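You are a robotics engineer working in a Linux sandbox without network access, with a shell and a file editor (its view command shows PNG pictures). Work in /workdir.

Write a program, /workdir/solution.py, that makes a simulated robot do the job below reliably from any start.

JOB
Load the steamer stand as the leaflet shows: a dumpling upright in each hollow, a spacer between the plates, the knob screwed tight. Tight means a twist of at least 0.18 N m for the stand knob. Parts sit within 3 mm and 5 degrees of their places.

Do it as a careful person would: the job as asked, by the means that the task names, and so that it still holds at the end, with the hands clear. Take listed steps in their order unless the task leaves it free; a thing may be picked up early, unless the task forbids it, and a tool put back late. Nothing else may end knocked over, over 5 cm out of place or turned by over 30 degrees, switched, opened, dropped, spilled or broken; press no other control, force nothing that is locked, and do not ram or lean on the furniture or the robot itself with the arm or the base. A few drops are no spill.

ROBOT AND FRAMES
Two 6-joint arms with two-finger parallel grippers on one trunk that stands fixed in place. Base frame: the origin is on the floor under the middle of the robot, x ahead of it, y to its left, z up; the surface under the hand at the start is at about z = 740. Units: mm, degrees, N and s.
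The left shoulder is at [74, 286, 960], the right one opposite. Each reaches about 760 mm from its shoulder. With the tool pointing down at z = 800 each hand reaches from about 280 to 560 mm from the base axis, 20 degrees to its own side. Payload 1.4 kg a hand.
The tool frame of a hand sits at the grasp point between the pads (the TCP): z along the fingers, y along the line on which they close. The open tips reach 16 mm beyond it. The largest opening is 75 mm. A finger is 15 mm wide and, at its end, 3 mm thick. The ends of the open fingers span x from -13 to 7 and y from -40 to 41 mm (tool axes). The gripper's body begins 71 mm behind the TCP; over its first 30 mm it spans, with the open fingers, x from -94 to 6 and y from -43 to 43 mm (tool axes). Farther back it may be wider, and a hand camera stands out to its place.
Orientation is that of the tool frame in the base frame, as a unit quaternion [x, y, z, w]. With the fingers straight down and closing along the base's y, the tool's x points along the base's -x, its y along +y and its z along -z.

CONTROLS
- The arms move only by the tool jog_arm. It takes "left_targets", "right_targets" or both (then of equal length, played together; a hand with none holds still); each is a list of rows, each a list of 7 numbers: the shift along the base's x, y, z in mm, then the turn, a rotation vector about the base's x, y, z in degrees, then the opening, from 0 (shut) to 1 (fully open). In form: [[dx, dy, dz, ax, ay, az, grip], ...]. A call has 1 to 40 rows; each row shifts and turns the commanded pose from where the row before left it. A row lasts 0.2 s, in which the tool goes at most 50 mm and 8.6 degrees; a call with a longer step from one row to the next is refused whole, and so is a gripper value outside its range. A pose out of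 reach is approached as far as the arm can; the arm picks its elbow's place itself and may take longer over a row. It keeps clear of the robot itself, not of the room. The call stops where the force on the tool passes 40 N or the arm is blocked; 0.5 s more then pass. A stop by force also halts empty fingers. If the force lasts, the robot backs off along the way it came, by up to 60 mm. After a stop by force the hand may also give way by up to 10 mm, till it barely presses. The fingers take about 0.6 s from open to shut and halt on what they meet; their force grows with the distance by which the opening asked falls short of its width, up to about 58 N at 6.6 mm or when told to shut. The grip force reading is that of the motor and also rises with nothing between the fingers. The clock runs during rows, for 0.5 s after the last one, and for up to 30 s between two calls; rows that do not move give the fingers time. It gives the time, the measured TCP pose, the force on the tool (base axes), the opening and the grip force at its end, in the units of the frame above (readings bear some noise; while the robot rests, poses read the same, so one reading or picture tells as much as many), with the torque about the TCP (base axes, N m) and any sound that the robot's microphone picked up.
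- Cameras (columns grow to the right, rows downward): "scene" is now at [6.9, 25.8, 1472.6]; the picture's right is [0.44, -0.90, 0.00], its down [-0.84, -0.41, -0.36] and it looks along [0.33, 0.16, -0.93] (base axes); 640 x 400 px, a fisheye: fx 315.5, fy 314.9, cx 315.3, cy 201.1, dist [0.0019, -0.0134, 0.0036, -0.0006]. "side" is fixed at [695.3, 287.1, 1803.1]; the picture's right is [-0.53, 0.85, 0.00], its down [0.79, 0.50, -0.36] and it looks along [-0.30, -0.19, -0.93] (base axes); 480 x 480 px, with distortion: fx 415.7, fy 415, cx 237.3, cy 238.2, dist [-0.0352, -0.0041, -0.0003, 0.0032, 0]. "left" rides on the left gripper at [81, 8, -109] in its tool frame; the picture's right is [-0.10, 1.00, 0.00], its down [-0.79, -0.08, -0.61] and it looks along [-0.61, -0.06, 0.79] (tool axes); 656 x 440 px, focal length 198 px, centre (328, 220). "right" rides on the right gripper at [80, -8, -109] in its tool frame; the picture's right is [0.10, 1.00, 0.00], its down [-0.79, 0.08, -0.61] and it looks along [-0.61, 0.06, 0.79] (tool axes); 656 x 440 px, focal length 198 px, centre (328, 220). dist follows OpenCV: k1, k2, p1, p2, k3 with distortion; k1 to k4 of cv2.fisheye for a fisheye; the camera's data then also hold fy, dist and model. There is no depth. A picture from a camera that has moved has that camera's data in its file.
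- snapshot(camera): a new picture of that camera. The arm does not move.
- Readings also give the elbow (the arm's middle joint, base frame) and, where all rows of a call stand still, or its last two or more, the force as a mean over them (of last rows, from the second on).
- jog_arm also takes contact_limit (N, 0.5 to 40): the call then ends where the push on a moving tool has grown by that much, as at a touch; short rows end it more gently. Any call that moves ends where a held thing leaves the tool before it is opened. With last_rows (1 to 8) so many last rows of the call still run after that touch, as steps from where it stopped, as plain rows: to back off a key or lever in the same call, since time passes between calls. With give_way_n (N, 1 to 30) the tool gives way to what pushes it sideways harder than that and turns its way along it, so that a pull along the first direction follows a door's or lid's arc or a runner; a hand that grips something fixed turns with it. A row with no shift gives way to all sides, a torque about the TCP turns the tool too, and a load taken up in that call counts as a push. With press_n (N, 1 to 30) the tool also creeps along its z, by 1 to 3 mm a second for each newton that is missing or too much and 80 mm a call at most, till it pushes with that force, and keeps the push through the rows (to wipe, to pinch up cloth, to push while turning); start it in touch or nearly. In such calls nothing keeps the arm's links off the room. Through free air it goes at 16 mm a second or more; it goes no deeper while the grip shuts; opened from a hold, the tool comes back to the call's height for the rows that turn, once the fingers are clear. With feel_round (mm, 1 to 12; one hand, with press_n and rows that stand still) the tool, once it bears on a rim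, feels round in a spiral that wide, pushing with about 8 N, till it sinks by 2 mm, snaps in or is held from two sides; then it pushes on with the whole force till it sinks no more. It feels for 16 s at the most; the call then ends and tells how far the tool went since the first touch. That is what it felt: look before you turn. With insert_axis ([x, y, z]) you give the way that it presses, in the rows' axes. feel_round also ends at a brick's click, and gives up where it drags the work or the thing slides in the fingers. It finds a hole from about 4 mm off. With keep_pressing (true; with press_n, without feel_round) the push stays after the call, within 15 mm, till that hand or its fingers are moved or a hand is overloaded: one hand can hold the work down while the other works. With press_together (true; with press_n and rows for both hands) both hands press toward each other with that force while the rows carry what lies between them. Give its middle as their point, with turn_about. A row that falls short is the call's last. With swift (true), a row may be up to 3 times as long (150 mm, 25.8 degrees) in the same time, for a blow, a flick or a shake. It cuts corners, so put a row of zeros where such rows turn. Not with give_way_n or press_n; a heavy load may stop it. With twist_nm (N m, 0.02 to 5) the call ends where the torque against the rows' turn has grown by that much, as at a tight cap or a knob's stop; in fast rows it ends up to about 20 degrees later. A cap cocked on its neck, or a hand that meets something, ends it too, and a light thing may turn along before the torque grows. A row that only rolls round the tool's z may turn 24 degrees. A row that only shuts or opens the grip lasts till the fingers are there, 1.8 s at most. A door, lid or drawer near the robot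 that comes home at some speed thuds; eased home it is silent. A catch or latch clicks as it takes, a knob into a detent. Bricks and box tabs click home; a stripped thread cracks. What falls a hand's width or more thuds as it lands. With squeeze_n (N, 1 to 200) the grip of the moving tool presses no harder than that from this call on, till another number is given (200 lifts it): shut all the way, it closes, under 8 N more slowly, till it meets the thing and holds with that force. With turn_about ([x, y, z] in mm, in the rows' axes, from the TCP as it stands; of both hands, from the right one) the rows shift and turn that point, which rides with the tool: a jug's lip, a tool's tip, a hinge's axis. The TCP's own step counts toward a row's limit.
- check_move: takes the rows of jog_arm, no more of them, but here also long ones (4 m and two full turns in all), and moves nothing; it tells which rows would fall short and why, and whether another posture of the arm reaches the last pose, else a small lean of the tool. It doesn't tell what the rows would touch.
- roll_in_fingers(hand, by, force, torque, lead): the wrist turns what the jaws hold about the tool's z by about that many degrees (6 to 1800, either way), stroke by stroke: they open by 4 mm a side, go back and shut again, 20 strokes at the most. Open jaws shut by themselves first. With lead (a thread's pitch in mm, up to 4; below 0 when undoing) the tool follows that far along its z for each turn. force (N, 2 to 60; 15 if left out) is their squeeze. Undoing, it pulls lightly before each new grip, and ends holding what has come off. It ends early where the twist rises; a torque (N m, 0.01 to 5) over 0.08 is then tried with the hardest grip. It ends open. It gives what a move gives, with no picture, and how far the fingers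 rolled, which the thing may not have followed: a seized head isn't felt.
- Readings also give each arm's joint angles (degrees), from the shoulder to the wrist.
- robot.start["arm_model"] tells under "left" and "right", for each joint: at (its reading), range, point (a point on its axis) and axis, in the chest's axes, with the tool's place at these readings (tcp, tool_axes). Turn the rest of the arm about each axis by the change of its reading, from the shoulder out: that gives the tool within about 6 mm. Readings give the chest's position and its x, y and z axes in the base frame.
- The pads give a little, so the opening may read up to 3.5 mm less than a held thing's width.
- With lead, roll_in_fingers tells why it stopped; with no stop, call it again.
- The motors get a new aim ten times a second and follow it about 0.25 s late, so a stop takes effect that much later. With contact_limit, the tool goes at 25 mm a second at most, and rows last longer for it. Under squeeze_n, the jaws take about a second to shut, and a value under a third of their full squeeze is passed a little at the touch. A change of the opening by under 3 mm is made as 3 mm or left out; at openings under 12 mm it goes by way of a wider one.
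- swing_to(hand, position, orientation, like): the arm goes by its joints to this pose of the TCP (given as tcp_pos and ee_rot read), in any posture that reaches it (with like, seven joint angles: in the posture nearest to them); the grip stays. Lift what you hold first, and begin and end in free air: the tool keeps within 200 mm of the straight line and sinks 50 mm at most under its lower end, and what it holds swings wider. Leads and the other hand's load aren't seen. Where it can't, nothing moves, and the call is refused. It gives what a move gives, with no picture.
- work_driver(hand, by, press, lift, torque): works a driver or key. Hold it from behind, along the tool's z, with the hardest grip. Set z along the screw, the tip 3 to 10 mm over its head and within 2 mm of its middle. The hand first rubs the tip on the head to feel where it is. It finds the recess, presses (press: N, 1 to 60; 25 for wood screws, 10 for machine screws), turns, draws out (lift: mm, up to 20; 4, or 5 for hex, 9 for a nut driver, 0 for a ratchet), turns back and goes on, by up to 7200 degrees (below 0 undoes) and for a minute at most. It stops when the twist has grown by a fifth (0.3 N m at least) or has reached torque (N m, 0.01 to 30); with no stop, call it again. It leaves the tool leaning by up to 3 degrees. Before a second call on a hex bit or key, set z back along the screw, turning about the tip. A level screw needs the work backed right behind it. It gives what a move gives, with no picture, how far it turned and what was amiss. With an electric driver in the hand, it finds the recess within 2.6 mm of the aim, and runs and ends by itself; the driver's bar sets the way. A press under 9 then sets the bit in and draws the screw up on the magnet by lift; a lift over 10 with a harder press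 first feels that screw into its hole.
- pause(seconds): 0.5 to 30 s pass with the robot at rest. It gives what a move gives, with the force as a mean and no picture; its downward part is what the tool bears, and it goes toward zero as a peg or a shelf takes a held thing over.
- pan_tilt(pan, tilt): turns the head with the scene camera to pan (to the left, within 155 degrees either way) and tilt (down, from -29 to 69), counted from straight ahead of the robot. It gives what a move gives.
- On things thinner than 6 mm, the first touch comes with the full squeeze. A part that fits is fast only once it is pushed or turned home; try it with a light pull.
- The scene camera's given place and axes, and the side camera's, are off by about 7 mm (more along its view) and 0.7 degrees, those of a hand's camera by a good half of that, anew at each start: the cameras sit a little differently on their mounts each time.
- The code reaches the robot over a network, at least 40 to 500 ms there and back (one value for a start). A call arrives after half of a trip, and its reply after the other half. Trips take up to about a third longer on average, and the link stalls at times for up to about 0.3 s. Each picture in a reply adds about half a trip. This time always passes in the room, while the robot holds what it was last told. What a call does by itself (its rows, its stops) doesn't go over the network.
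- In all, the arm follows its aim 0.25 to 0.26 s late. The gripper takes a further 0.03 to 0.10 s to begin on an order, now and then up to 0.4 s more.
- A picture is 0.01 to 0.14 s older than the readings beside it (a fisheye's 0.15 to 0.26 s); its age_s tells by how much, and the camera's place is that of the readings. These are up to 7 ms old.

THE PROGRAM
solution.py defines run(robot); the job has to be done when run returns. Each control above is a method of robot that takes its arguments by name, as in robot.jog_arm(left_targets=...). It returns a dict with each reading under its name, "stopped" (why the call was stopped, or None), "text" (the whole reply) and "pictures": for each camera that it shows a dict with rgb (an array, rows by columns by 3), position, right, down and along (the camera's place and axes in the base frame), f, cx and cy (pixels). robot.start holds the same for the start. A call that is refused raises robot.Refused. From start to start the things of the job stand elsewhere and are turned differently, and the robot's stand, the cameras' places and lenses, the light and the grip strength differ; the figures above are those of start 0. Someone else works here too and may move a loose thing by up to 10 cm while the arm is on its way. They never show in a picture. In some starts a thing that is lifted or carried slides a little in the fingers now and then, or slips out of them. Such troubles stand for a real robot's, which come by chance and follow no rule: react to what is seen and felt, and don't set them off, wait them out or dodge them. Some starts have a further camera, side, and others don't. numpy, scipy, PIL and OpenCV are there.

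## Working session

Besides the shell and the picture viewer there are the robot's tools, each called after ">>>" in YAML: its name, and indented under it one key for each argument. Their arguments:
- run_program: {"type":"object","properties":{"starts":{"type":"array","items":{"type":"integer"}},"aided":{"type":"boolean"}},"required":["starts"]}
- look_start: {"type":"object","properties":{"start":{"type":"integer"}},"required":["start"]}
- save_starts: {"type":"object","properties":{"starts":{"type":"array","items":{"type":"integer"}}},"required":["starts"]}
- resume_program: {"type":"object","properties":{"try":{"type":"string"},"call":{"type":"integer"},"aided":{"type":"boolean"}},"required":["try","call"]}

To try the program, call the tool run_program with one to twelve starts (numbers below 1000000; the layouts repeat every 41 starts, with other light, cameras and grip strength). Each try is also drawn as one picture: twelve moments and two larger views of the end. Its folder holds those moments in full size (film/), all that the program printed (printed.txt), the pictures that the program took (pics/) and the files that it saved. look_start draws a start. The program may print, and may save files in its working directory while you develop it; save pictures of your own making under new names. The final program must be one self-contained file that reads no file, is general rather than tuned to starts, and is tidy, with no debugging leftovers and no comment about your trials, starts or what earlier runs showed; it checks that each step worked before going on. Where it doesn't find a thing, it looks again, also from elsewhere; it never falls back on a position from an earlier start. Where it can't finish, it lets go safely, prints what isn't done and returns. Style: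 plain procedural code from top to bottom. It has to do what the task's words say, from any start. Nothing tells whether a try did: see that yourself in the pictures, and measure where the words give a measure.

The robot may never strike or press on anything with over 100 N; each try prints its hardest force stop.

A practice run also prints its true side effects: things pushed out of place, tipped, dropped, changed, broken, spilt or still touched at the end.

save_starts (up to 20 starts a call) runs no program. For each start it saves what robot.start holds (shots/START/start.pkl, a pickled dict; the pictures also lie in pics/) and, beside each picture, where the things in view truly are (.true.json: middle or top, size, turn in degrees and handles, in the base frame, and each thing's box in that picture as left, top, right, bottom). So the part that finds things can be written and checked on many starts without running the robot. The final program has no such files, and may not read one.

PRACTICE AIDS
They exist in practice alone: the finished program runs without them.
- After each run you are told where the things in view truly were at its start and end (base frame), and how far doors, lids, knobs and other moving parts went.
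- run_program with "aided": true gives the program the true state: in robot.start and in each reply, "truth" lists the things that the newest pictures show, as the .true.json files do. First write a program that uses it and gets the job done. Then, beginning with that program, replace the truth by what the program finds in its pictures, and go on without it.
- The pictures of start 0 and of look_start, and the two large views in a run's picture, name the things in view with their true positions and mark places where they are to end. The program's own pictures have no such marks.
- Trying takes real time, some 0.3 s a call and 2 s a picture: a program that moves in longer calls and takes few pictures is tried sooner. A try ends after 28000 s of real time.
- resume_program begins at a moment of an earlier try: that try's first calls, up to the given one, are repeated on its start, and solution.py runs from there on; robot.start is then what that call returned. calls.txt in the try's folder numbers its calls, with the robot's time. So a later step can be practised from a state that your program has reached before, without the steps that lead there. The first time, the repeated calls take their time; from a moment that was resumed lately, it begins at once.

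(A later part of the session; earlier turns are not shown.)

```bash
cd /workdir && cat src/p6_skills.py
```

```text
# ---------------------------------------------------------------- what is where

def in_tool(thing, tool):
    return new_thing(thing.kind, (thing.place - tool[0]) @ tool[1], tool[1].T @ thing.axes)


def in_room(load, tool):
    return new_thing(load.kind, tool[0] + tool[1] @ load.place, tool[1] @ load.axes)


def yaw_of(thing):
    return bearing(thing.axes[:, 0])


def stack(kind=None):
    """The parts that are in their places, from the bottom up."""
    return sorted((thing for thing in W.things if thing.done and kind in (None, thing.kind)), key=lambda thing: thing.place[2])


def loose(kind):
    return [thing for thing in obstacles() if thing.kind == kind and not thing.done]


def lies_on(plate, kind, place):
    return plate.kind == "plate" and kind in SMALL and length((plate.place - place)[:2]) < RADIUS["plate"]


def astray():
    """Loose parts that lie on a plate."""
    return [thing for thing in obstacles() if not thing.done and any(lies_on(other, thing.kind, thing.place) for other in obstacles())]


def fallen(thing):
    """Whether a loose part has to be stood up first; on a plate, it may lean more than can be seen."""
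    return lean_of(thing) > 20 or thing in astray()


def seat():
    """Where the next part comes to rest on the rod."""
    return W.stand.place + UP * sum(HEIGHT[thing.kind] for thing in stack() if thing.kind in ("stand", "plate", "spacer"))


def rod_top():
    return W.stand.place + HEIGHT["rod"] * UP


def hollows():
    return on_thing(stack("plate")[-1], HOLLOWS)


def empty_hollows():
    return [n for n, base in enumerate(hollows()) if all(length(thing.place - base) > 10 for thing in stack("dumpling"))]


def sits_right(dumpling, within):
    return lean_of(dumpling) < 20 and length(hollows() - dumpling.place).min() < within


def held_things(view):
    arm = W.arms.get(view.camera)
    return [in_room(arm.load, view.tool)] if arm and arm.load else []


def in_the_way(view, kind, place, but=None):
    """What may hide a part at a place or blur its outline; of a plate that it lies on, only the hub."""
    level = support_height(kind, place)
    others = [other for other in with_rod(obstacles(but)) if other.place[2] + HEIGHT[other.kind] > level]
    return [new_thing("spacer", other.place + 4 * UP) if lies_on(other, kind, place) else other for other in others] + held_things(view)


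def lose(thing):
    """Forget a part that is not where it was thought to be; it will be searched for."""
    W.things.remove(thing)
    W.lost_at = thing.place
    return thing


def spot(view, thing):
    """Refine where a loose thing is and which way up. Says whether the picture shows that."""
    others = in_the_way(view, thing.kind, waist_of(thing), thing)
    on_steel = thing.kind == "dumpling" and any(lies_on(other, thing.kind, thing.place) for other in obstacles())
    found, seen, fits = fit_outline(view, thing, SLIDING, others)
    good = (seen > 0.3 and fits > 0.6 or thing.kind == "stand" and seen > 0.12 and fits > 0.8) and not on_steel
    found, score = found if good else thing, 0
    if thing.kind == "plate" and good:
        found, score = fit_holes(view, found, SLIDING_AND_SPINNING, others)
        found, good = new_thing("plate", at_height(found.place, thing.place[2]), about(2, yaw_of(found))), score >= 8
    elif thing.kind == "dumpling" and thing.sure and lean_of(thing) > 20:
        found, score, _ = dumpling_from([sight_dumpling(view, waist_of(thing), 10)], waist_of(thing), thing.axes[:, 2])
        good = score > LIKELY - 0.07
    elif thing.kind == "dumpling":
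        standing = found if lean_of(found) < 20 else resting("dumpling", waist_of(found))
        pleated, score = fit_pleats(view, standing, square(6 if good else 9), others)
        found, good = (pleated, True) if score > PLEATED else (found, good and thing.sure and length(found.place - thing.place) < 5)
    elif thing.kind in FALLEN and not (good and thing.sure):
        found = identify(view, thing.kind, waist_of(found), others)
        good = found is not None
    note("spot", thing.kind, good, good and (found.place, found.place - thing.place, round(lean_of(found))), "%.2f %.2f %.2f" % (seen, fits, score), "doubt %.2f" % view.doubt, vs_truth(found or thing))
    if good:
        thing.place, thing.axes, thing.sure = found.place, found.axes, True
    return good


def study_dumpling(view, dumpling):
    """Find out from several sides how a dumpling lies. Says whether it is there."""
    waist, sightings, dumpling.sure = waist_of(resting("dumpling", waist_of(dumpling))) + 4 * UP, [], False
    for view in chain([view], islice(views_of(waist), 3)):
        if sightings and spot(view, dumpling):
            return True
        sightings.append(sight_dumpling(view, waist, 15))
        found, score, lead = dumpling_from(sightings, waist)
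        note("study", found.place, "%d %d %.2f %.2f" % (lean_of(found), bearing(found.axes[:, 2]), score, lead), vs_truth(found))
        if len(sightings) > 1 and (lead > 0.12 or score < LIKELY - 0.1):
            break
    if score > LIKELY:
        found = found if lean_of(found) > 35 else resting("dumpling", waist_of(found))
        dumpling.place, dumpling.axes, dumpling.sure = found.place, found.axes, True
    return dumpling.sure


def spot_or_lose(view, thing):
    """Spot a part, from other sides if something is there that this picture does not show well. Says whether this picture did."""
    if spot(view, thing):
        return True
    pixels = project(view, waist_of(thing) + square(4, 2)[None])
    if sample((view.grades["table"] + view.grades["leaf"]).astype(np.float32), pixels, 0).mean() < 0.6:
        others = islice(views_of(waist_of(thing)), 4 if thing.kind in SMALL else 1)
        if study_dumpling(view, thing) if thing.kind == "dumpling" else any(spot(other, thing) for other in others):
            return False
    W.mirages.append(lose(thing))
    raise Trouble(f"the {thing.kind} is not where it was")


def top_layer():
    """The top plate, or else the stand, and what it bears."""
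    return [thing for thing in stack() if thing.place[2] >= (stack("plate") or [W.stand])[-1].place[2]]


def spin_about_rod(things, angle):
    spin, rod = about(2, angle), W.stand.place
    for thing in things:
        thing.place, thing.axes = rod + spin @ (thing.place - rod), spin @ thing.axes


def spot_stand(view):
    """Refine where the stand is, by its top plate once it has one. Says whether that worked."""
    before, top = W.stand.place, (stack("plate") or [W.stand])[-1]
    if top is W.stand:
        found, seen, fits = fit_outline(view, top, SLIDING, obstacles(top) + held_things(view))
        good = seen > 0.45 and fits > 0.55
        found = found if length(found.place - before) > 2.5 else top
        note("stand", found.place - before, "%.2f %.2f" % (seen, fits), "doubt %.2f" % view.doubt, vs_truth(found))
    else:
        others = top_layer()[1:] + [new_thing("rod", before)] + held_things(view)
        found, holes = fit_holes(view, top, SLIDING_AND_SPINNING, others)
        good = holes >= 7
        if not good:
            found, holes = fit_holes(view, top, SLIDING_AND_SPINNING, others, 22)
            good = holes >= 10
        note("stack", found.place - top.place, "%.1f" % (yaw_of(found) - yaw_of(top)), holes, "doubt %.2f" % view.doubt, vs_truth(found))
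    if good and (view.doubt < 1.2 or length(found.place - top.place) > 6):
        spin_about_rod(top_layer(), yaw_of(found) - yaw_of(top))
        for thing in stack():
            thing.place = thing.place + (found.place - before) * [1, 1, 0]
    return good


def on_the_rod(view, kind, base):
    """The part, if the picture shows one of this kind on the rod with its base there; else None."""
    guess = new_thing(kind, base)
    if kind == "plate":
        found, holes = fit_holes(view, guess, SLIDING_AND_SPINNING, [new_thing("rod", W.stand.place)])
        guess.axes, guess.done = about(2, yaw_of(found)), holes >= 9
    else:
        core = base + 0.75 * CLOUDS[kind][::6] + HEIGHT[kind] / 8 * UP
        cover = sample(np.float32(view.grades[kind] * in_sight(view, [])), project(view, core + square(3, 1.5)[:, None]), 0).mean(1).max()
        guess.done = cover > {"spacer": 0.33, "knob": 0.92}[kind]
        note("cover %.2f" % cover)
    note("on the rod?", kind, guess.done, vs_truth(guess))
    guess.sure = True
    return guess if guess.done else None


def still_holds(arm):
    if arm.load.kind == "dumpling":
        return 22 < arm.width < 38 and arm.pinch > 0.7
    return -4.5 < arm.width - HOLDS[arm.load.kind].width < 3


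def fit_held_plate(view, plate):
    """Fit the holes of a plate that may have slid, tipped or turned in the fingers."""
    best = plate, 0
    for tip, down in product((0, 4, -4, 8, -8, 12, -12, 16, -16), (0, 4, 8)):
        guess = moved(plate, np.r_[-down * UP, tip * view.tool[1][:, 1]], view.tool[0])
        best = max(best, fit_holes(view, guess, 5 * np.eye(6), yaws=np.arange(-18, 19.0)), key=lambda fit: fit[1])
        if best[1] >= 14:
            break
    return best


def check_load(arm, view, standing=False):
    """Measure how the part sits in the fingers: where it stands as they shut, or later how far it has slid down. Says whether that worked."""
    load, held = arm.load, in_room(arm.load, view.tool)
    if not still_holds(arm):
        raise Trouble(f"the {load.kind} has left the fingers")
    across = view.tool[1][:, 1]
    along = np.cross(across, UP) if standing else UP
    if load.kind == "plate":
        found, holes = fit_held_plate(view, held)
        good = holes >= 8
        note("holes", holes)
    elif load.kind == "dumpling":
        reach = np.arange(-5, 5.1, 0.5) if standing else np.arange(-15, 5, 0.5)
        shifts = np.array([far * along + aside * across for far in reach for aside in np.arange(-1.5, 2, 0.5)])
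        found, score = fit_pleats(view, held, shifts, squash=np.eye(3) - (1 - arm.width / 36.4) * np.outer(across, across))
        good = score > PLEATED
        note("pleats %.2f" % score)
    else:
        found, seen, fits = fit_outline(view, held, np.c_[[30 * along, 5 * across], np.zeros((2, 3))])
        good = seen > 0.15 and fits > 0.5
        note("outline %.2f %.2f" % (seen, fits))
    note("in hand", load.kind, good, (found.place - held.place) @ np.array([along, across]).T, turn_of(found.axes @ held.axes.T), arm.width, arm.pinch, vs_truth(held))
    steepness = -unit(held.place - view.place)[2]
    shown = steepness > 0.35 if standing else abs(found.place - held.place)[2] > 2
    if standing and load.kind == "dumpling":  # half of what looks like a shift along the jaws is an error in the camera's height
        found.place = held.place + (found.place - held.place) * 0.5 * (steepness > 0.5)
    if good and (shown or load.kind == "plate"):
        found = in_tool(found, view.tool)
        load.place, load.axes = found.place, found.axes
    return good


# ---------------------------------------------------------------- taking and putting

def hover_over(arm, thing, load, heading):
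    """Go over a part and look at it. Says whether it stands as the plan took it to."""
    def go_there():
        make_room_for(arm)
        jaws(arm, HOLDS[thing.kind].width + HOLDS[thing.kind].slack)
        travel(arm, place + HOVER * UP, axes)

    before, (place, axes) = new_thing(thing.kind, thing.place, thing.axes), pose_for(load, thing.place, heading)
    go_there()
    stayed = spot_or_lose(look(arm), thing)
    spin = wrap(yaw_of(thing) - yaw_of(before), 90) if thing.kind == "plate" else 0
    as_planned = length(thing.place - before.place) < 10 and thing.axes[:, 2] @ before.axes[:, 2] > 0.95 and abs(spin) < 4
    if as_planned and not stayed:
        go_there()
    return as_planned


def grip(arm, thing, load):
    """Shut the jaws on a part, which they centre between them."""
    jaws(arm, 0, HOLDS[thing.kind].squeeze)
    view = look(arm)
    arm.load = in_tool(thing, view.tool)
    note("grip", arm.load.place - load.place, arm.width, arm.pinch)
    arm.load.place[1], arm.load.tilt, arm.load.thing = load.place[1], load.tilt, thing
    check_load(arm, view, standing=True)


def take(arm, thing, load, heading):
    place, axes = off_the_deck(*pose_for(load, thing.place, heading))
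    come_down(arm, place, axes, (2.5, 2.2), load.place)
    grip(arm, thing, load)
    arm.bears = WEIGHT[thing.kind]
    glide(arm, place + HOVER * UP, axes, 0.3)
    check_load(arm, look(arm))


def let_go(arm, base):
    thing, hold, held = arm.load.thing, HOLDS[arm.load.kind], in_room(arm.load, tool_pose(arm))
    thing.place, thing.axes = base, about(2, yaw_of(held))
    if arm.load.tilt is not None:
        lean = FALLEN.get(thing.kind, [lean_of(held)])[0]
        lying = 55 < lean_of(held) < (125 if thing.kind == "spacer" else 181)
        axes = about(2, bearing(held.axes[:, 2])) @ about(1, lean) if lying else np.eye(3)
        thing.place, thing.axes, thing.sure = resting(thing.kind, waist_of(held), axes).place, axes, False
    arm.load, arm.bears = None, 0.0
    jaws(arm, hold.width + hold.slack / 2)
    return thing


def lift_clear(arm, least=HOVER):
    """Lift the hand by the least height and on till it and its load are clear; straight up, if the arm reaches."""
    place, axes = tool_pose(arm)
    inward = -toward(bearing(place - arm.foot))
    places = np.array([place + up * UP + back * inward for back in (0, 25) for up in np.arange(least, 200, 10)])
    spare, gaps = clearance(arm, places, np.tile(axes, (len(places), 1, 1)), max(arm.opening, arm.width), obstacles(), arm.load)
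    merits = np.where(spare > 0.5, np.minimum(gaps, 14) - length((places - place)[:, :2]), -99)
    glide(arm, places[np.argmax(merits.round(3))], axes, 0.3)


def put_down(arm, base, heading):
    """Put the part on the table or the leaf."""
    place, axes = pose_for(arm.load, base, heading)
    make_room_for(arm)
    travel(arm, place + HOVER * UP, axes)
    check_load(arm, look(arm))
    if arm.load.kind == "dumpling":
        come_down(arm, *pose_for(arm.load, base + 2 * UP, heading), (4, 1.8), arm.load.place)
    else:
        glide(arm, *pose_for(arm.load, base + 8 * UP, heading))
        touch_down(arm, *pose_for(arm.load, base, heading))
    thing = let_go(arm, base)
    lift_clear(arm)
    spot_or_lose(look(arm), thing)


def look_at_stand(arm, place, axes):
    """Find the stand from beside a pose over it, where the load does not hide it."""
    target = on_thing(stack("plate")[-1], STEAM_HOLES) if stack("plate") else on_thing(W.stand, CLOUDS["stand"][:72:3])
    offsets = [[way, out, 0, 0, tilt] for way in range(-32, 33, 8) for out in (0, -70, 50) for tilt in (0, 15)]
    places, attitudes = node_poses(arm, as_node(arm, place, axes) + offsets)
    spare, gaps = clearance(arm, places, attitudes, arm.width, obstacles(), arm.load)
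    options = []
    for n in np.flatnonzero((spare > 3) & (gaps > 12)):
        view = Record(**{**vars(arm.view), "tool": (places[n], attitudes[n]), "width": arm.width})
        view.place, view.axes = lens_pose(arm, arm.errors, *view.tool)
        share = sample(in_sight(view, held_things(view)), project(view, target)[None], 0).mean()
        detour = length(places[n] - place) + length(places[n] - tool_pose(arm)[0])
        options.append((0.5 * detour + 3 * offsets[n][4] - 700 * min(share, 0.85), n))
    for _, n in sorted(options)[:10:3]:
        with suppress(NoWay):
            travel(arm, places[n], attitudes[n])
            view = look(arm)
            if arm.load:
                check_load(arm, view)
            if spot_stand(view):
                return
    W.stand_lost, W.lost_at = True, W.stand.place
    raise Trouble("the stand is not where it was")


def onto_rod(arm, heading):
    """Lower the held part over the rod's end; where it lands on that instead, try a little to each side."""
    def pose(up, aside=0):
        return pose_for(arm.load, rod_top() + aside + up * UP, heading)

    def depth():
        if not check_load(arm, look(arm)) and arm.load.kind == "plate":
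            raise Trouble("the plate has shifted in the fingers")
        return rod_top()[2] - in_room(arm.load, tool_pose(arm)).place[2]

    look_at_stand(arm, *pose(22))
    travel(arm, *pose(22))
    depth()
    for aside in np.vstack([np.zeros(3), 2.2 * toward(heading + np.array([0, 180, 90, 270]))]):
        come_down(arm, *pose(4, aside), (1.1, 3), arm.load.place, onward=True)
        glide(arm, *pose(-11, aside), 0.1, False)
        entered = depth()
        note("entered %.1f" % entered, aside, miss_of(arm, *pose(-11, aside)), arm.force)
        if entered > 3.5:
            arm.load.place = arm.load.place - aside @ tool_pose(arm)[1]
            return
    raise Trouble(f"the {arm.load.kind} keeps missing the rod")


def thread_on(arm, heading, yaw=None):
    """Lower a spacer, or a plate with its hollows turned to yaw, down the rod."""
    onto_rod(arm, heading)
    base = seat()
    if yaw is not None:
        heading += wrap(yaw - yaw_of(in_room(arm.load, pose_for(arm.load, base, heading))), 90)
    glide(arm, *pose_for(arm.load, base + 6 * UP, heading), 0.25, False)
    touch_down(arm, *pose_for(arm.load, base, heading))
    thing = let_go(arm, base)
    thing.done = True
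    leave_rod(arm)
    if thing.kind == "spacer" and not on_the_rod(arm.view, "spacer", base):
        lose(thing)
        raise Trouble("the spacer is not to be seen on the rod")


def leave_rod(arm):
    lift_clear(arm, max(HOVER, rod_top()[2] + 20 - tool_pose(arm)[0][2]))
    if not spot_stand(look(arm)):
        look_at_stand(arm, *tool_pose(arm))


def nest(arm, number, heading):
    """Set a dumpling into a hollow of the top plate."""
    def pose(up):
        return off_the_deck(*pose_for(arm.load, hollows()[number] + up * UP, heading))

    travel(arm, *pose(HOVER))
    view = look(arm)
    check_load(arm, view)
    if not spot_stand(view):
        look_at_stand(arm, *pose(HOVER + 40))
        travel(arm, *pose(HOVER))
    come_down(arm, *pose(2.0), (1.4, 1.8), arm.load.place)
    dumpling = let_go(arm, hollows()[number])
    lift_clear(arm)
    view = look(arm)
    spot_stand(view)
    dumpling.place, dumpling.sure = hollows()[number], False
    spot_or_lose(view, dumpling)
    note("NESTED", dumpling.place - hollows()[number], vs_truth(dumpling))
    dumpling.done = lean_of(dumpling) < 20
    if dumpling.done and not sits_right(dumpling, 3.3):
        review(dumpling)
    if not dumpling.done:
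        raise Trouble("the dumpling does not sit right in its hollow")


# ---------------------------------------------------------------- screwing

PITCH, THREAD_LENGTH, TIGHT = 1.25, 7.0, 0.38  # the twist read for tight leaves room for the joints' friction


def stroke_range(arm, load):
    """The first and last heading of the longest clockwise stroke that the arm can give the knob."""
    headings = bearing(W.stand.place - arm.foot) + np.arange(120, -121, -5.0)
    solids = [thing for thing in obstacles() if thing.kind != "knob"]
    spare = spare_angle(arm, motor_angles(arm, *pose_for(load, seat(), headings)))
    good = (spare > 5) & np.isfinite(heading_costs(arm, load, seat(), 30, HOLDS["knob"].slack, solids, headings))
    runs = [run[good[run]] for run in np.split(np.arange(len(good)), np.flatnonzero(np.diff(good)) + 1)]
    run = max(runs, key=len)
    return (headings[run[0]], headings[run[-1]]) if len(run) else (0.0, 0.0)


def stroke(arm, first, last):
    """Turn the gripped knob, in ever smaller steps as it nears its seat. Says whether it is tight.

    The hand presses down meanwhile: only its friction on the table keeps the stand from turning along.
    """
    heading, twist = first, 0.0
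    base = in_room(arm.load, tool_pose(arm)).place
    while heading > last and twist < TIGHT:
        arm.bears = -2.4 if twist > 0.13 or W.turned > 1500 else -0.8
        step = min(12 if twist > 0.13 else 28 if W.turned > 1500 else 80, heading - last)
        heading, W.turned = heading - step, W.turned + step
        glide(arm, *pose_for(arm.load, at_height(W.stand.place, base[2]), heading), 1.2 if step > 30 else 0.7, False)
        twist = arm.torque[2]
        note("turn %d" % W.turned, in_room(arm.load, tool_pose(arm)).place - seat(), arm.force, arm.torque)
    arm.bears = 0.0
    glide(arm, *pose_for(arm.load, at_height(W.stand.place, base[2]), heading + 10 * twist), 0.7, False)
    return twist >= TIGHT


def screw_tight(arm, load):
    """Screw the knob down, stroke by stroke."""
    knob, (first, last) = stack("knob")[0], stroke_range(arm, load)

    def base():
        return seat() + max(THREAD_LENGTH - PITCH * W.turned / 360, 0) * UP

    while W.turned < 3600:
        if not arm.load:
            if not spot_stand(look(arm)):
                leave_rod(arm)
                travel(arm, *pose_for(load, base() + 30 * UP, first))
            glide(arm, *pose_for(load, base() + 2 * UP, first))
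            knob.place = base()
            grip(arm, knob, load)
        tight = stroke(arm, first + wrap(bearing(tool_pose(arm)[1][:, 1]) - 90 - first), last)
        let_go(arm, base())
        jaws(arm, HOLDS["knob"].width + HOLDS["knob"].slack)
        if tight:
            break
        headings = np.linspace(last, first - 8, 60)
        follow(arm, through(arm, *pose_for(load, base() + 2 * UP, headings)), 1.4)
    lift_clear(arm, 20)
    view = look(arm)
    spot_stand(view)
    found, seen, fits = fit_outline(view, new_thing("knob", seat()), SINKING)
    note("KNOB", found.place - seat(), "%.2f %.2f" % (seen, fits), W.turned, vs_truth(found))
    if not tight:
        raise Trouble("the knob turns without getting tight")
    if fits > 0.5 and found.place[2] > seat()[2] + 3.5:
        raise Trouble("the knob jams above the top plate")
    W.tight = True
```

```bash
cd /workdir && cat src/p2_motion.py && cat ex12.py && cat gv.py
```

```text
# ---------------------------------------------------------------- moving

JAW_SPAN = 75.0
WEIGHT = {"stand": 0.33, "plate": 0.22, "spacer": 0.06, "knob": 0.02, "dumpling": 0.03}
PARKED = np.array([-60.0, -15, 100, 65, 90, 0])


def new_arm(name, start):
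    side = 1 if name == "left" else -1
    model = start["arm_model"][name]
    low, high = np.array(model["range"], float)[JOINTS].T
    arm = Record(name=name, side=side, low=low, high=high, errors=ERRORS[:, 0].copy(),
                 foot=np.array([60.0, 300.0 * side, 960.0]), drift=np.zeros(3), way=np.zeros(6),
                 q=None, opening=JAW_SPAN, shut=False, squeeze=200, load=None, bears=0.0, slips=0, view=None,
                 trailing=TRAILING[:, 0].T.copy(), trailing_doubt=TRAILING[:, 1].T[:, :, None] ** 2 * np.eye(5))
    read_arm(arm, start)
    arm.aim = arm.q.copy()
    picture = start["pictures"][name]
    place, axes, _ = forward(arm, arm.q)
    arm.lens = axes.T @ (np.array(picture["position"]) - place)
    arm.lens_axes = axes.T @ camera_axes(picture)
    return arm


def read_arm(arm, reply):
    axes = Rotation.from_quat(reply[arm.name + "_ee_rot"]).as_matrix()
    q = inverse(arm, np.array(reply[arm.name + "_tcp_pos"]), axes)
    if arm.q is not None:
        arm.way = np.clip(arm.way + (q - arm.q) / 0.15 * (abs(q - arm.q) > 0.12), -1, 1)
    arm.q = q
    arm.width, arm.pinch = reply[arm.name + "_width"], reply[arm.name + "_finger_force"]
    arm.force = np.array(reply[arm.name + "_contact_force"])
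    arm.torque = np.array(reply[arm.name + "_torque"])


def tool_pose(arm):
    return true_pose(arm, arm.q, arm.way)


def rows_for(arm, aims):
    """Rows of jog_arm and the command that they end on. The robot rounds them, so each makes up for the one before."""
    rows, (place, axes, _) = [], forward(arm, arm.aim)
    for goal, goal_axes in zip(*forward(arm, np.array(aims))[:2]):
        shift, spin = (goal - place).round(1), turn_of(goal_axes @ axes.T).round(2)
        place, axes = place + shift, turn(spin) @ axes
        rows.append([*shift.tolist(), *spin.tolist(), float(arm.opening / JAW_SPAN)])
    return rows, inverse(arm, place, axes)


def send(arm, aims, **options):
    """Play a list of commanded joint angles. Says whether the command stands: a stop makes the measured poses the commanded ones."""
    while len(aims):
        aims = within_row_limits(arm, aims)
        (rows, aim), aims = rows_for(arm, aims[:40]), aims[40:]
        try:
            reply = W.robot.jog_arm(**{arm.name + "_targets": rows}, **options)
        except W.robot.Refused as refusal:
            raise Trouble(f"a move of the {arm.name} arm was refused: {refusal}")
        arm.aim, stop = aim, reply["stopped"] or ""
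        for each in W.arms.values():
            read_arm(each, reply)
            each.aim = each.q if stop else each.aim
        # A stretched arm trails its command so far that it can count as blocked when it has arrived.
        trails = "blocked" in stop and f"row {len(rows)} " in stop and length(arm.force) < 8
        if stop and not trails:
            arm.slips += "left the tool" in stop
            raise Trouble(f"the {arm.name} arm stopped short: {stop}")
        if "out of reach" in reply["text"]:
            arm.aim = arm.q
            with suppress(W.robot.Refused):  # rows count from the commanded pose, so that has to be known again
                W.robot.swing_to(hand=arm.name, position=reply[arm.name + "_tcp_pos"],
                                 orientation=reply[arm.name + "_ee_rot"], like=np.insert(arm.q, 2, 0).tolist())
            raise Trouble(f"the {arm.name} arm has come to the end of its reach")
        if "leant on" in reply["text"]:
            raise Trouble(f"the {arm.name} arm has brushed against something")
    return not stop


def trailing_terms(arm, q, way):
    own, borne = gravity_torques(arm, q)
    return np.stack([way + 0 * own, way * abs(own + borne), 1 + 0 * own, own, borne], -1)


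def trailing(arm, q, way):
    """How far the command has to lead the joints while they move this way (-1 to 1)."""
    return (trailing_terms(arm, q, way) * arm.trailing).sum(-1)


def learn_trailing(arm, way):
    """Refine the model of the joints that have just moved (way is 0 for the others), unless something held them back."""
    terms = trailing_terms(arm, arm.q, way)
    gains = np.einsum("nij,nj->ni", arm.trailing_doubt, terms)
    spreads, surprises = (gains * terms).sum(1) + 0.04, arm.aim - arm.q - trailing(arm, arm.q, way)
    held_back = (way != 0) & (surprises ** 2 > 25 * spreads)
    if held_back.any(): note("HELD BACK", surprises, way)
    for n in np.flatnonzero(way * (not held_back.any())):
        arm.trailing[n] += gains[n] / spreads[n] * np.clip(surprises[n], -2 * spreads[n] ** 0.5, 2 * spreads[n] ** 0.5)
        arm.trailing_doubt[n] -= np.outer(gains[n], gains[n]) / spreads[n]
    arm.trailing_doubt[:, 2, 2] += 0.0005 * (way != 0) + 0.005 * held_back


def follow(arm, path, pace=1.0, free=True):
    """Go along a dense path of motor angles, leading each joint by its friction."""
    path = np.vstack([arm.q, path])
    places, axes, _ = forward(arm, path)
    effort = np.maximum.reduce([length(np.diff(places, axis=0)) / 36,
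                                length(turn_of(axes[1:] @ axes[:-1].transpose(0, 2, 1))) / 5.5,
                                abs(np.diff(path, axis=0)).max(1) / 9])
    progress = np.r_[0, np.cumsum(effort / pace + 1e-6)]
    count = int(np.ceil(1.2 * progress[-1])) + 1
    eased = progress[-1] * np.interp(np.arange(1, count + 1) / count, [0, 0.1, 0.8, 1], [0, 0.06, 0.88, 1])
    goals = np.stack([np.interp(eased, progress, joint) for joint in path.T], 1)
    steps = np.diff(np.vstack([arm.q, goals]), axis=0)
    middle = trailing(arm, arm.q, 0)
    way = np.clip((arm.aim - arm.q - middle) / (trailing(arm, arm.q, 1) - middle), -1, 1)
    ways = []
    for step in steps:
        way = np.clip(way + step / 0.08, -1, 1)
        ways.append(way)
    aims = np.clip(goals + trailing(arm, goals, np.array(ways)), arm.low + 0.3, arm.high - 0.3)
    if send(arm, np.vstack([aims, aims[-1]])) and free:
        learn_trailing(arm, way * (way * steps[-3:].sum(0) > 0.7) * (abs(way) == 1))


def within_row_limits(arm, aims):
    """Split the steps that are too long for one row."""
    path = np.vstack([arm.aim, aims])
    places, axes, _ = forward(arm, path)
    parts = np.maximum(length(np.diff(places, axis=0)) / 46, length(turn_of(axes[1:] @ axes[:-1].transpose(0, 2, 1))) / 8)
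    return np.vstack([np.linspace(a, b, int(n) + 2)[1:] for a, b, n in zip(path, path[1:], parts)])


def straight_line(start, goal, count):
    """Poses from one (place, axes) to another, the first left out."""
    share = np.arange(1, count + 1)[:, None] / count
    return start[0] + share * (goal[0] - start[0]), turn(share * turn_of(goal[1] @ start[1].T)) @ start[1]


def through(arm, places, axes):
    """Motor angles along a row of poses, with the gears' play on the side that each joint moves to."""
    plain = motor_angles(arm, places, axes)
    if spare_angle(arm, plain[-1]) < 0 or spare_angle(arm, plain).min() < min(spare_angle(arm, arm.q) - 1, 0):
        raise NoWay(f"the {arm.name} arm cannot reach {np.round(places[-1])}")
    way, last, path = arm.way, motor_angles(arm, *tool_pose(arm)), []
    for q in plain:
        way = np.clip(way + (q - last) / 0.15, -1, 1)
        path.append(q - arm.errors[3] * way)
        last = q


def glide(arm, place, axes=None, pace=0.4, free=True):
    """Move the tool in a straight line."""
    now = tool_pose(arm)
    goal = (place, now[1] if axes is None else axes)
    count = int(max(length(place - now[0]) / 3, length(turn_of(goal[1] @ now[1].T)))) + 1
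    follow(arm, through(arm, *straight_line(now, goal, count)), pace, free)


def come_down(arm, place, axes, within, point, onward=False):
    """Lower a point of the tool to where a pose puts it, within so many mm sideways and in height.

    The joints stick and slip. So the tool also pitches a little on its way, which keeps them all
    moving, and a miss is mended by a fresh approach rather than by a nudge. If it is to go onward,
    no joint should have to turn back for that.
    """
    outward, target = toward(bearing(place - arm.foot)), place + axes @ point
    pitched = turn(np.outer([0, 0.8, -0.8, 1.5, -1.5, 3, -3], np.cross(UP, outward))) @ axes
    starts = motor_angles(arm, target + 14 * UP - pitched @ point, pitched)
    turns = (starts - motor_angles(arm, place, axes))[:, 1:4]
    turns = np.where(onward & (abs(turns[0]) > 0.3), turns * np.sign(turns[0]), abs(turns))
    run_up = turns.min(1) + 100 * np.minimum(spare_angle(arm, starts) - 1.5, 0)
    start, lead = pitched[np.argmax(run_up)], 0.8 * UP + 0.5 * outward
    for attempt in range(5):
        glide(arm, target + lead + 14 * UP - start @ point, start)
        glide(arm, place + lead, axes, 0.2)
        now, now_axes = tool_pose(arm)
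        miss = target - now - now_axes @ point
        note("down", miss, arm.force)
        if length(miss[:2]) < within[0] + 0.15 * attempt and abs(miss[2]) < within[1] + 0.15 * attempt:
            return
        lead += np.clip(0.6 * miss, -2, 2)
    raise Trouble(f"the {arm.name} hand keeps missing its aim")


def touch_down(arm, place, axes):
    """Lower a held part till it rests on what is under it."""
    for depth in (1, 3, 5):
        glide(arm, place - depth * UP, axes, 0.1, False)
        note("touch", miss_of(arm, place, axes), arm.force)
        if tool_pose(arm)[0][2] < place[2] + 1.2:
            return
    if tool_pose(arm)[0][2] > place[2] + 3.5:
        raise Trouble(f"the {arm.load.kind} does not go all the way down")


def jaws(arm, opening, squeeze=None):
    """Bring the jaws to a width, pressing no harder than a squeeze in N.

    On dough they are then told to stay about where they are: told to shut, they would follow it as it gives way.
    """
    def hold_still(rows, **options):
        with suppress(Trouble):  # dough that gives way counts as having left the fingers
            send(arm, [at_rest] * rows, **options)

    at_rest = np.clip(arm.q + trailing(arm, arm.q, 0), arm.low + 0.3, arm.high - 0.3)
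    options = {} if squeeze in (None, arm.squeeze) else {"squeeze_n": squeeze}
    hold_still(1)
    arm.opening, arm.shut, arm.squeeze = opening, squeeze is not None, options.get("squeeze_n", arm.squeeze)
    for rows in (5 if arm.shut else 1, 1, 1, 1):
        before = arm.width
        hold_still(rows, **options)
        if abs(arm.width - opening) < 1.5 or abs(arm.width - before) < 0.4:
            break
        options = {}
    if arm.shut and squeeze < 7 and arm.width > 22:
        arm.opening = arm.width - 0.4
        hold_still(2)
    arm.slips = 0
def body(robot):
    wake(robot); calibrate(); survey()
    while not stack():
        try: place_stand()
        except Trouble as e: say(e); clear_hands(); search()
    rng=np.random.default_rng(int(W.stand.place[0]*10))
    def top():
        T=[t for t in W.robot.last.get('truth') or [] if t['name']=='steamer plate']
        S=[t for t in W.robot.last.get('truth') or [] if t['name']=='steamer stand']
        t=max(T,key=lambda t:t['centre'][2]); return np.array(t['centre']),t['yaw'],t.get('tilt') or 0
    HOLDS['plate'].tilts=(42,)
    for squeeze,onward in rng.permutation([(40,0),(60,0),(40,1),(60,1)]):
        HOLDS['plate'].squeeze=int(squeeze)
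        try:
            base=seat()+52*UP; rise=(rod_top()-base)[2]+22
            arm=fetch('plate',[w for w in ways_to_put("plate",base,rise) if w.arm.name=="left"]); heading=best_heading(arm,base,rise)
            pose=lambda up,aside=0: pose_for(arm.load,rod_top()+aside+up*UP,heading)
            look_at_stand(arm,*pose(22)); travel(arm,*pose(22)); check_load(arm,look(arm))
            for n in range(8):
                aside=np.r_[rng.normal(0,.5,2),0]; n0=W.robot.n
                come_down(arm,*pose(4,aside),(1.1,3),arm.load.place,bool(onward)); a=top(); n1=W.robot.n
                glide(arm,*pose(-11,aside),0.1,False); b=top()
                say('ENTRY',squeeze,onward,n,(n1-n0)//2,b[0]-a[0],wrap(b[1]-a[1]),b[2],arm.width,miss_of(arm,*pose(-11,aside))[:3])
                glide(arm,*pose(22),0.2,False)
                if b[2]>3: break
        except Trouble as e: say('T',e)
        try: clear_hands(); empty_hands()
        except Trouble as e:
            say('T2',e)
            try: clear_hands(); search()
            except Trouble as e: say('T3',e)
    clear_hands()
"""gv.py RUN [variant]: summary of grip variants"""
import sys,glob,re,numpy as np
np.set_printoptions(precision=1,suppress=True,linewidth=200)
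S={}
for run in sorted(glob.glob(f'/workdir/runs/{sys.argv[1]}_*')):
    for l in open(run+'/log.txt'):
        m=re.search(r'\] G (\S+) (\w) (\S+) \[.*?\] (\d+) (.*)',l)
        if not m: continue
        G=[(float(a),float(b)) for a,b in re.findall(r'(?:^| )(\d+\.\d)/(\d+\.\d)',m[5])]; S.setdefault(m[1],[]).append((run.split('start')[-1],m[2],m[3],G,m[5]))
for v,L in sorted(S.items()):
    A=np.array([g for *_,G,_ in L for g in G[:-1] if g[1]>.5] or [(0,0)])
    print(v,'dumplings',len(L),'grips',sum(len(x[3]) for x in L),'w',np.percentile(A[:,0],[1,10,50,90,99]),'f',np.percentile(A[:,1],[1,10,50,90,99]),'stops',sum(x[4].count('!') for x in L),'STOP',sum(x[4].count('STOP') for x in L))
    for s,h,t,G,txt in L:
        z=[w+f for w,f in G]
        if len(sys.argv)>2 and v not in sys.argv[2:]: continue
        print('   ',s,h,t,len(G),'z %.1f..%.1f'%(np.median(z[:3] or [0]),np.median(z[-3:] or [0])),'|',' '.join(re.sub(r'T,.*','',x) for x in txt.split()[-4:])[:100])
```

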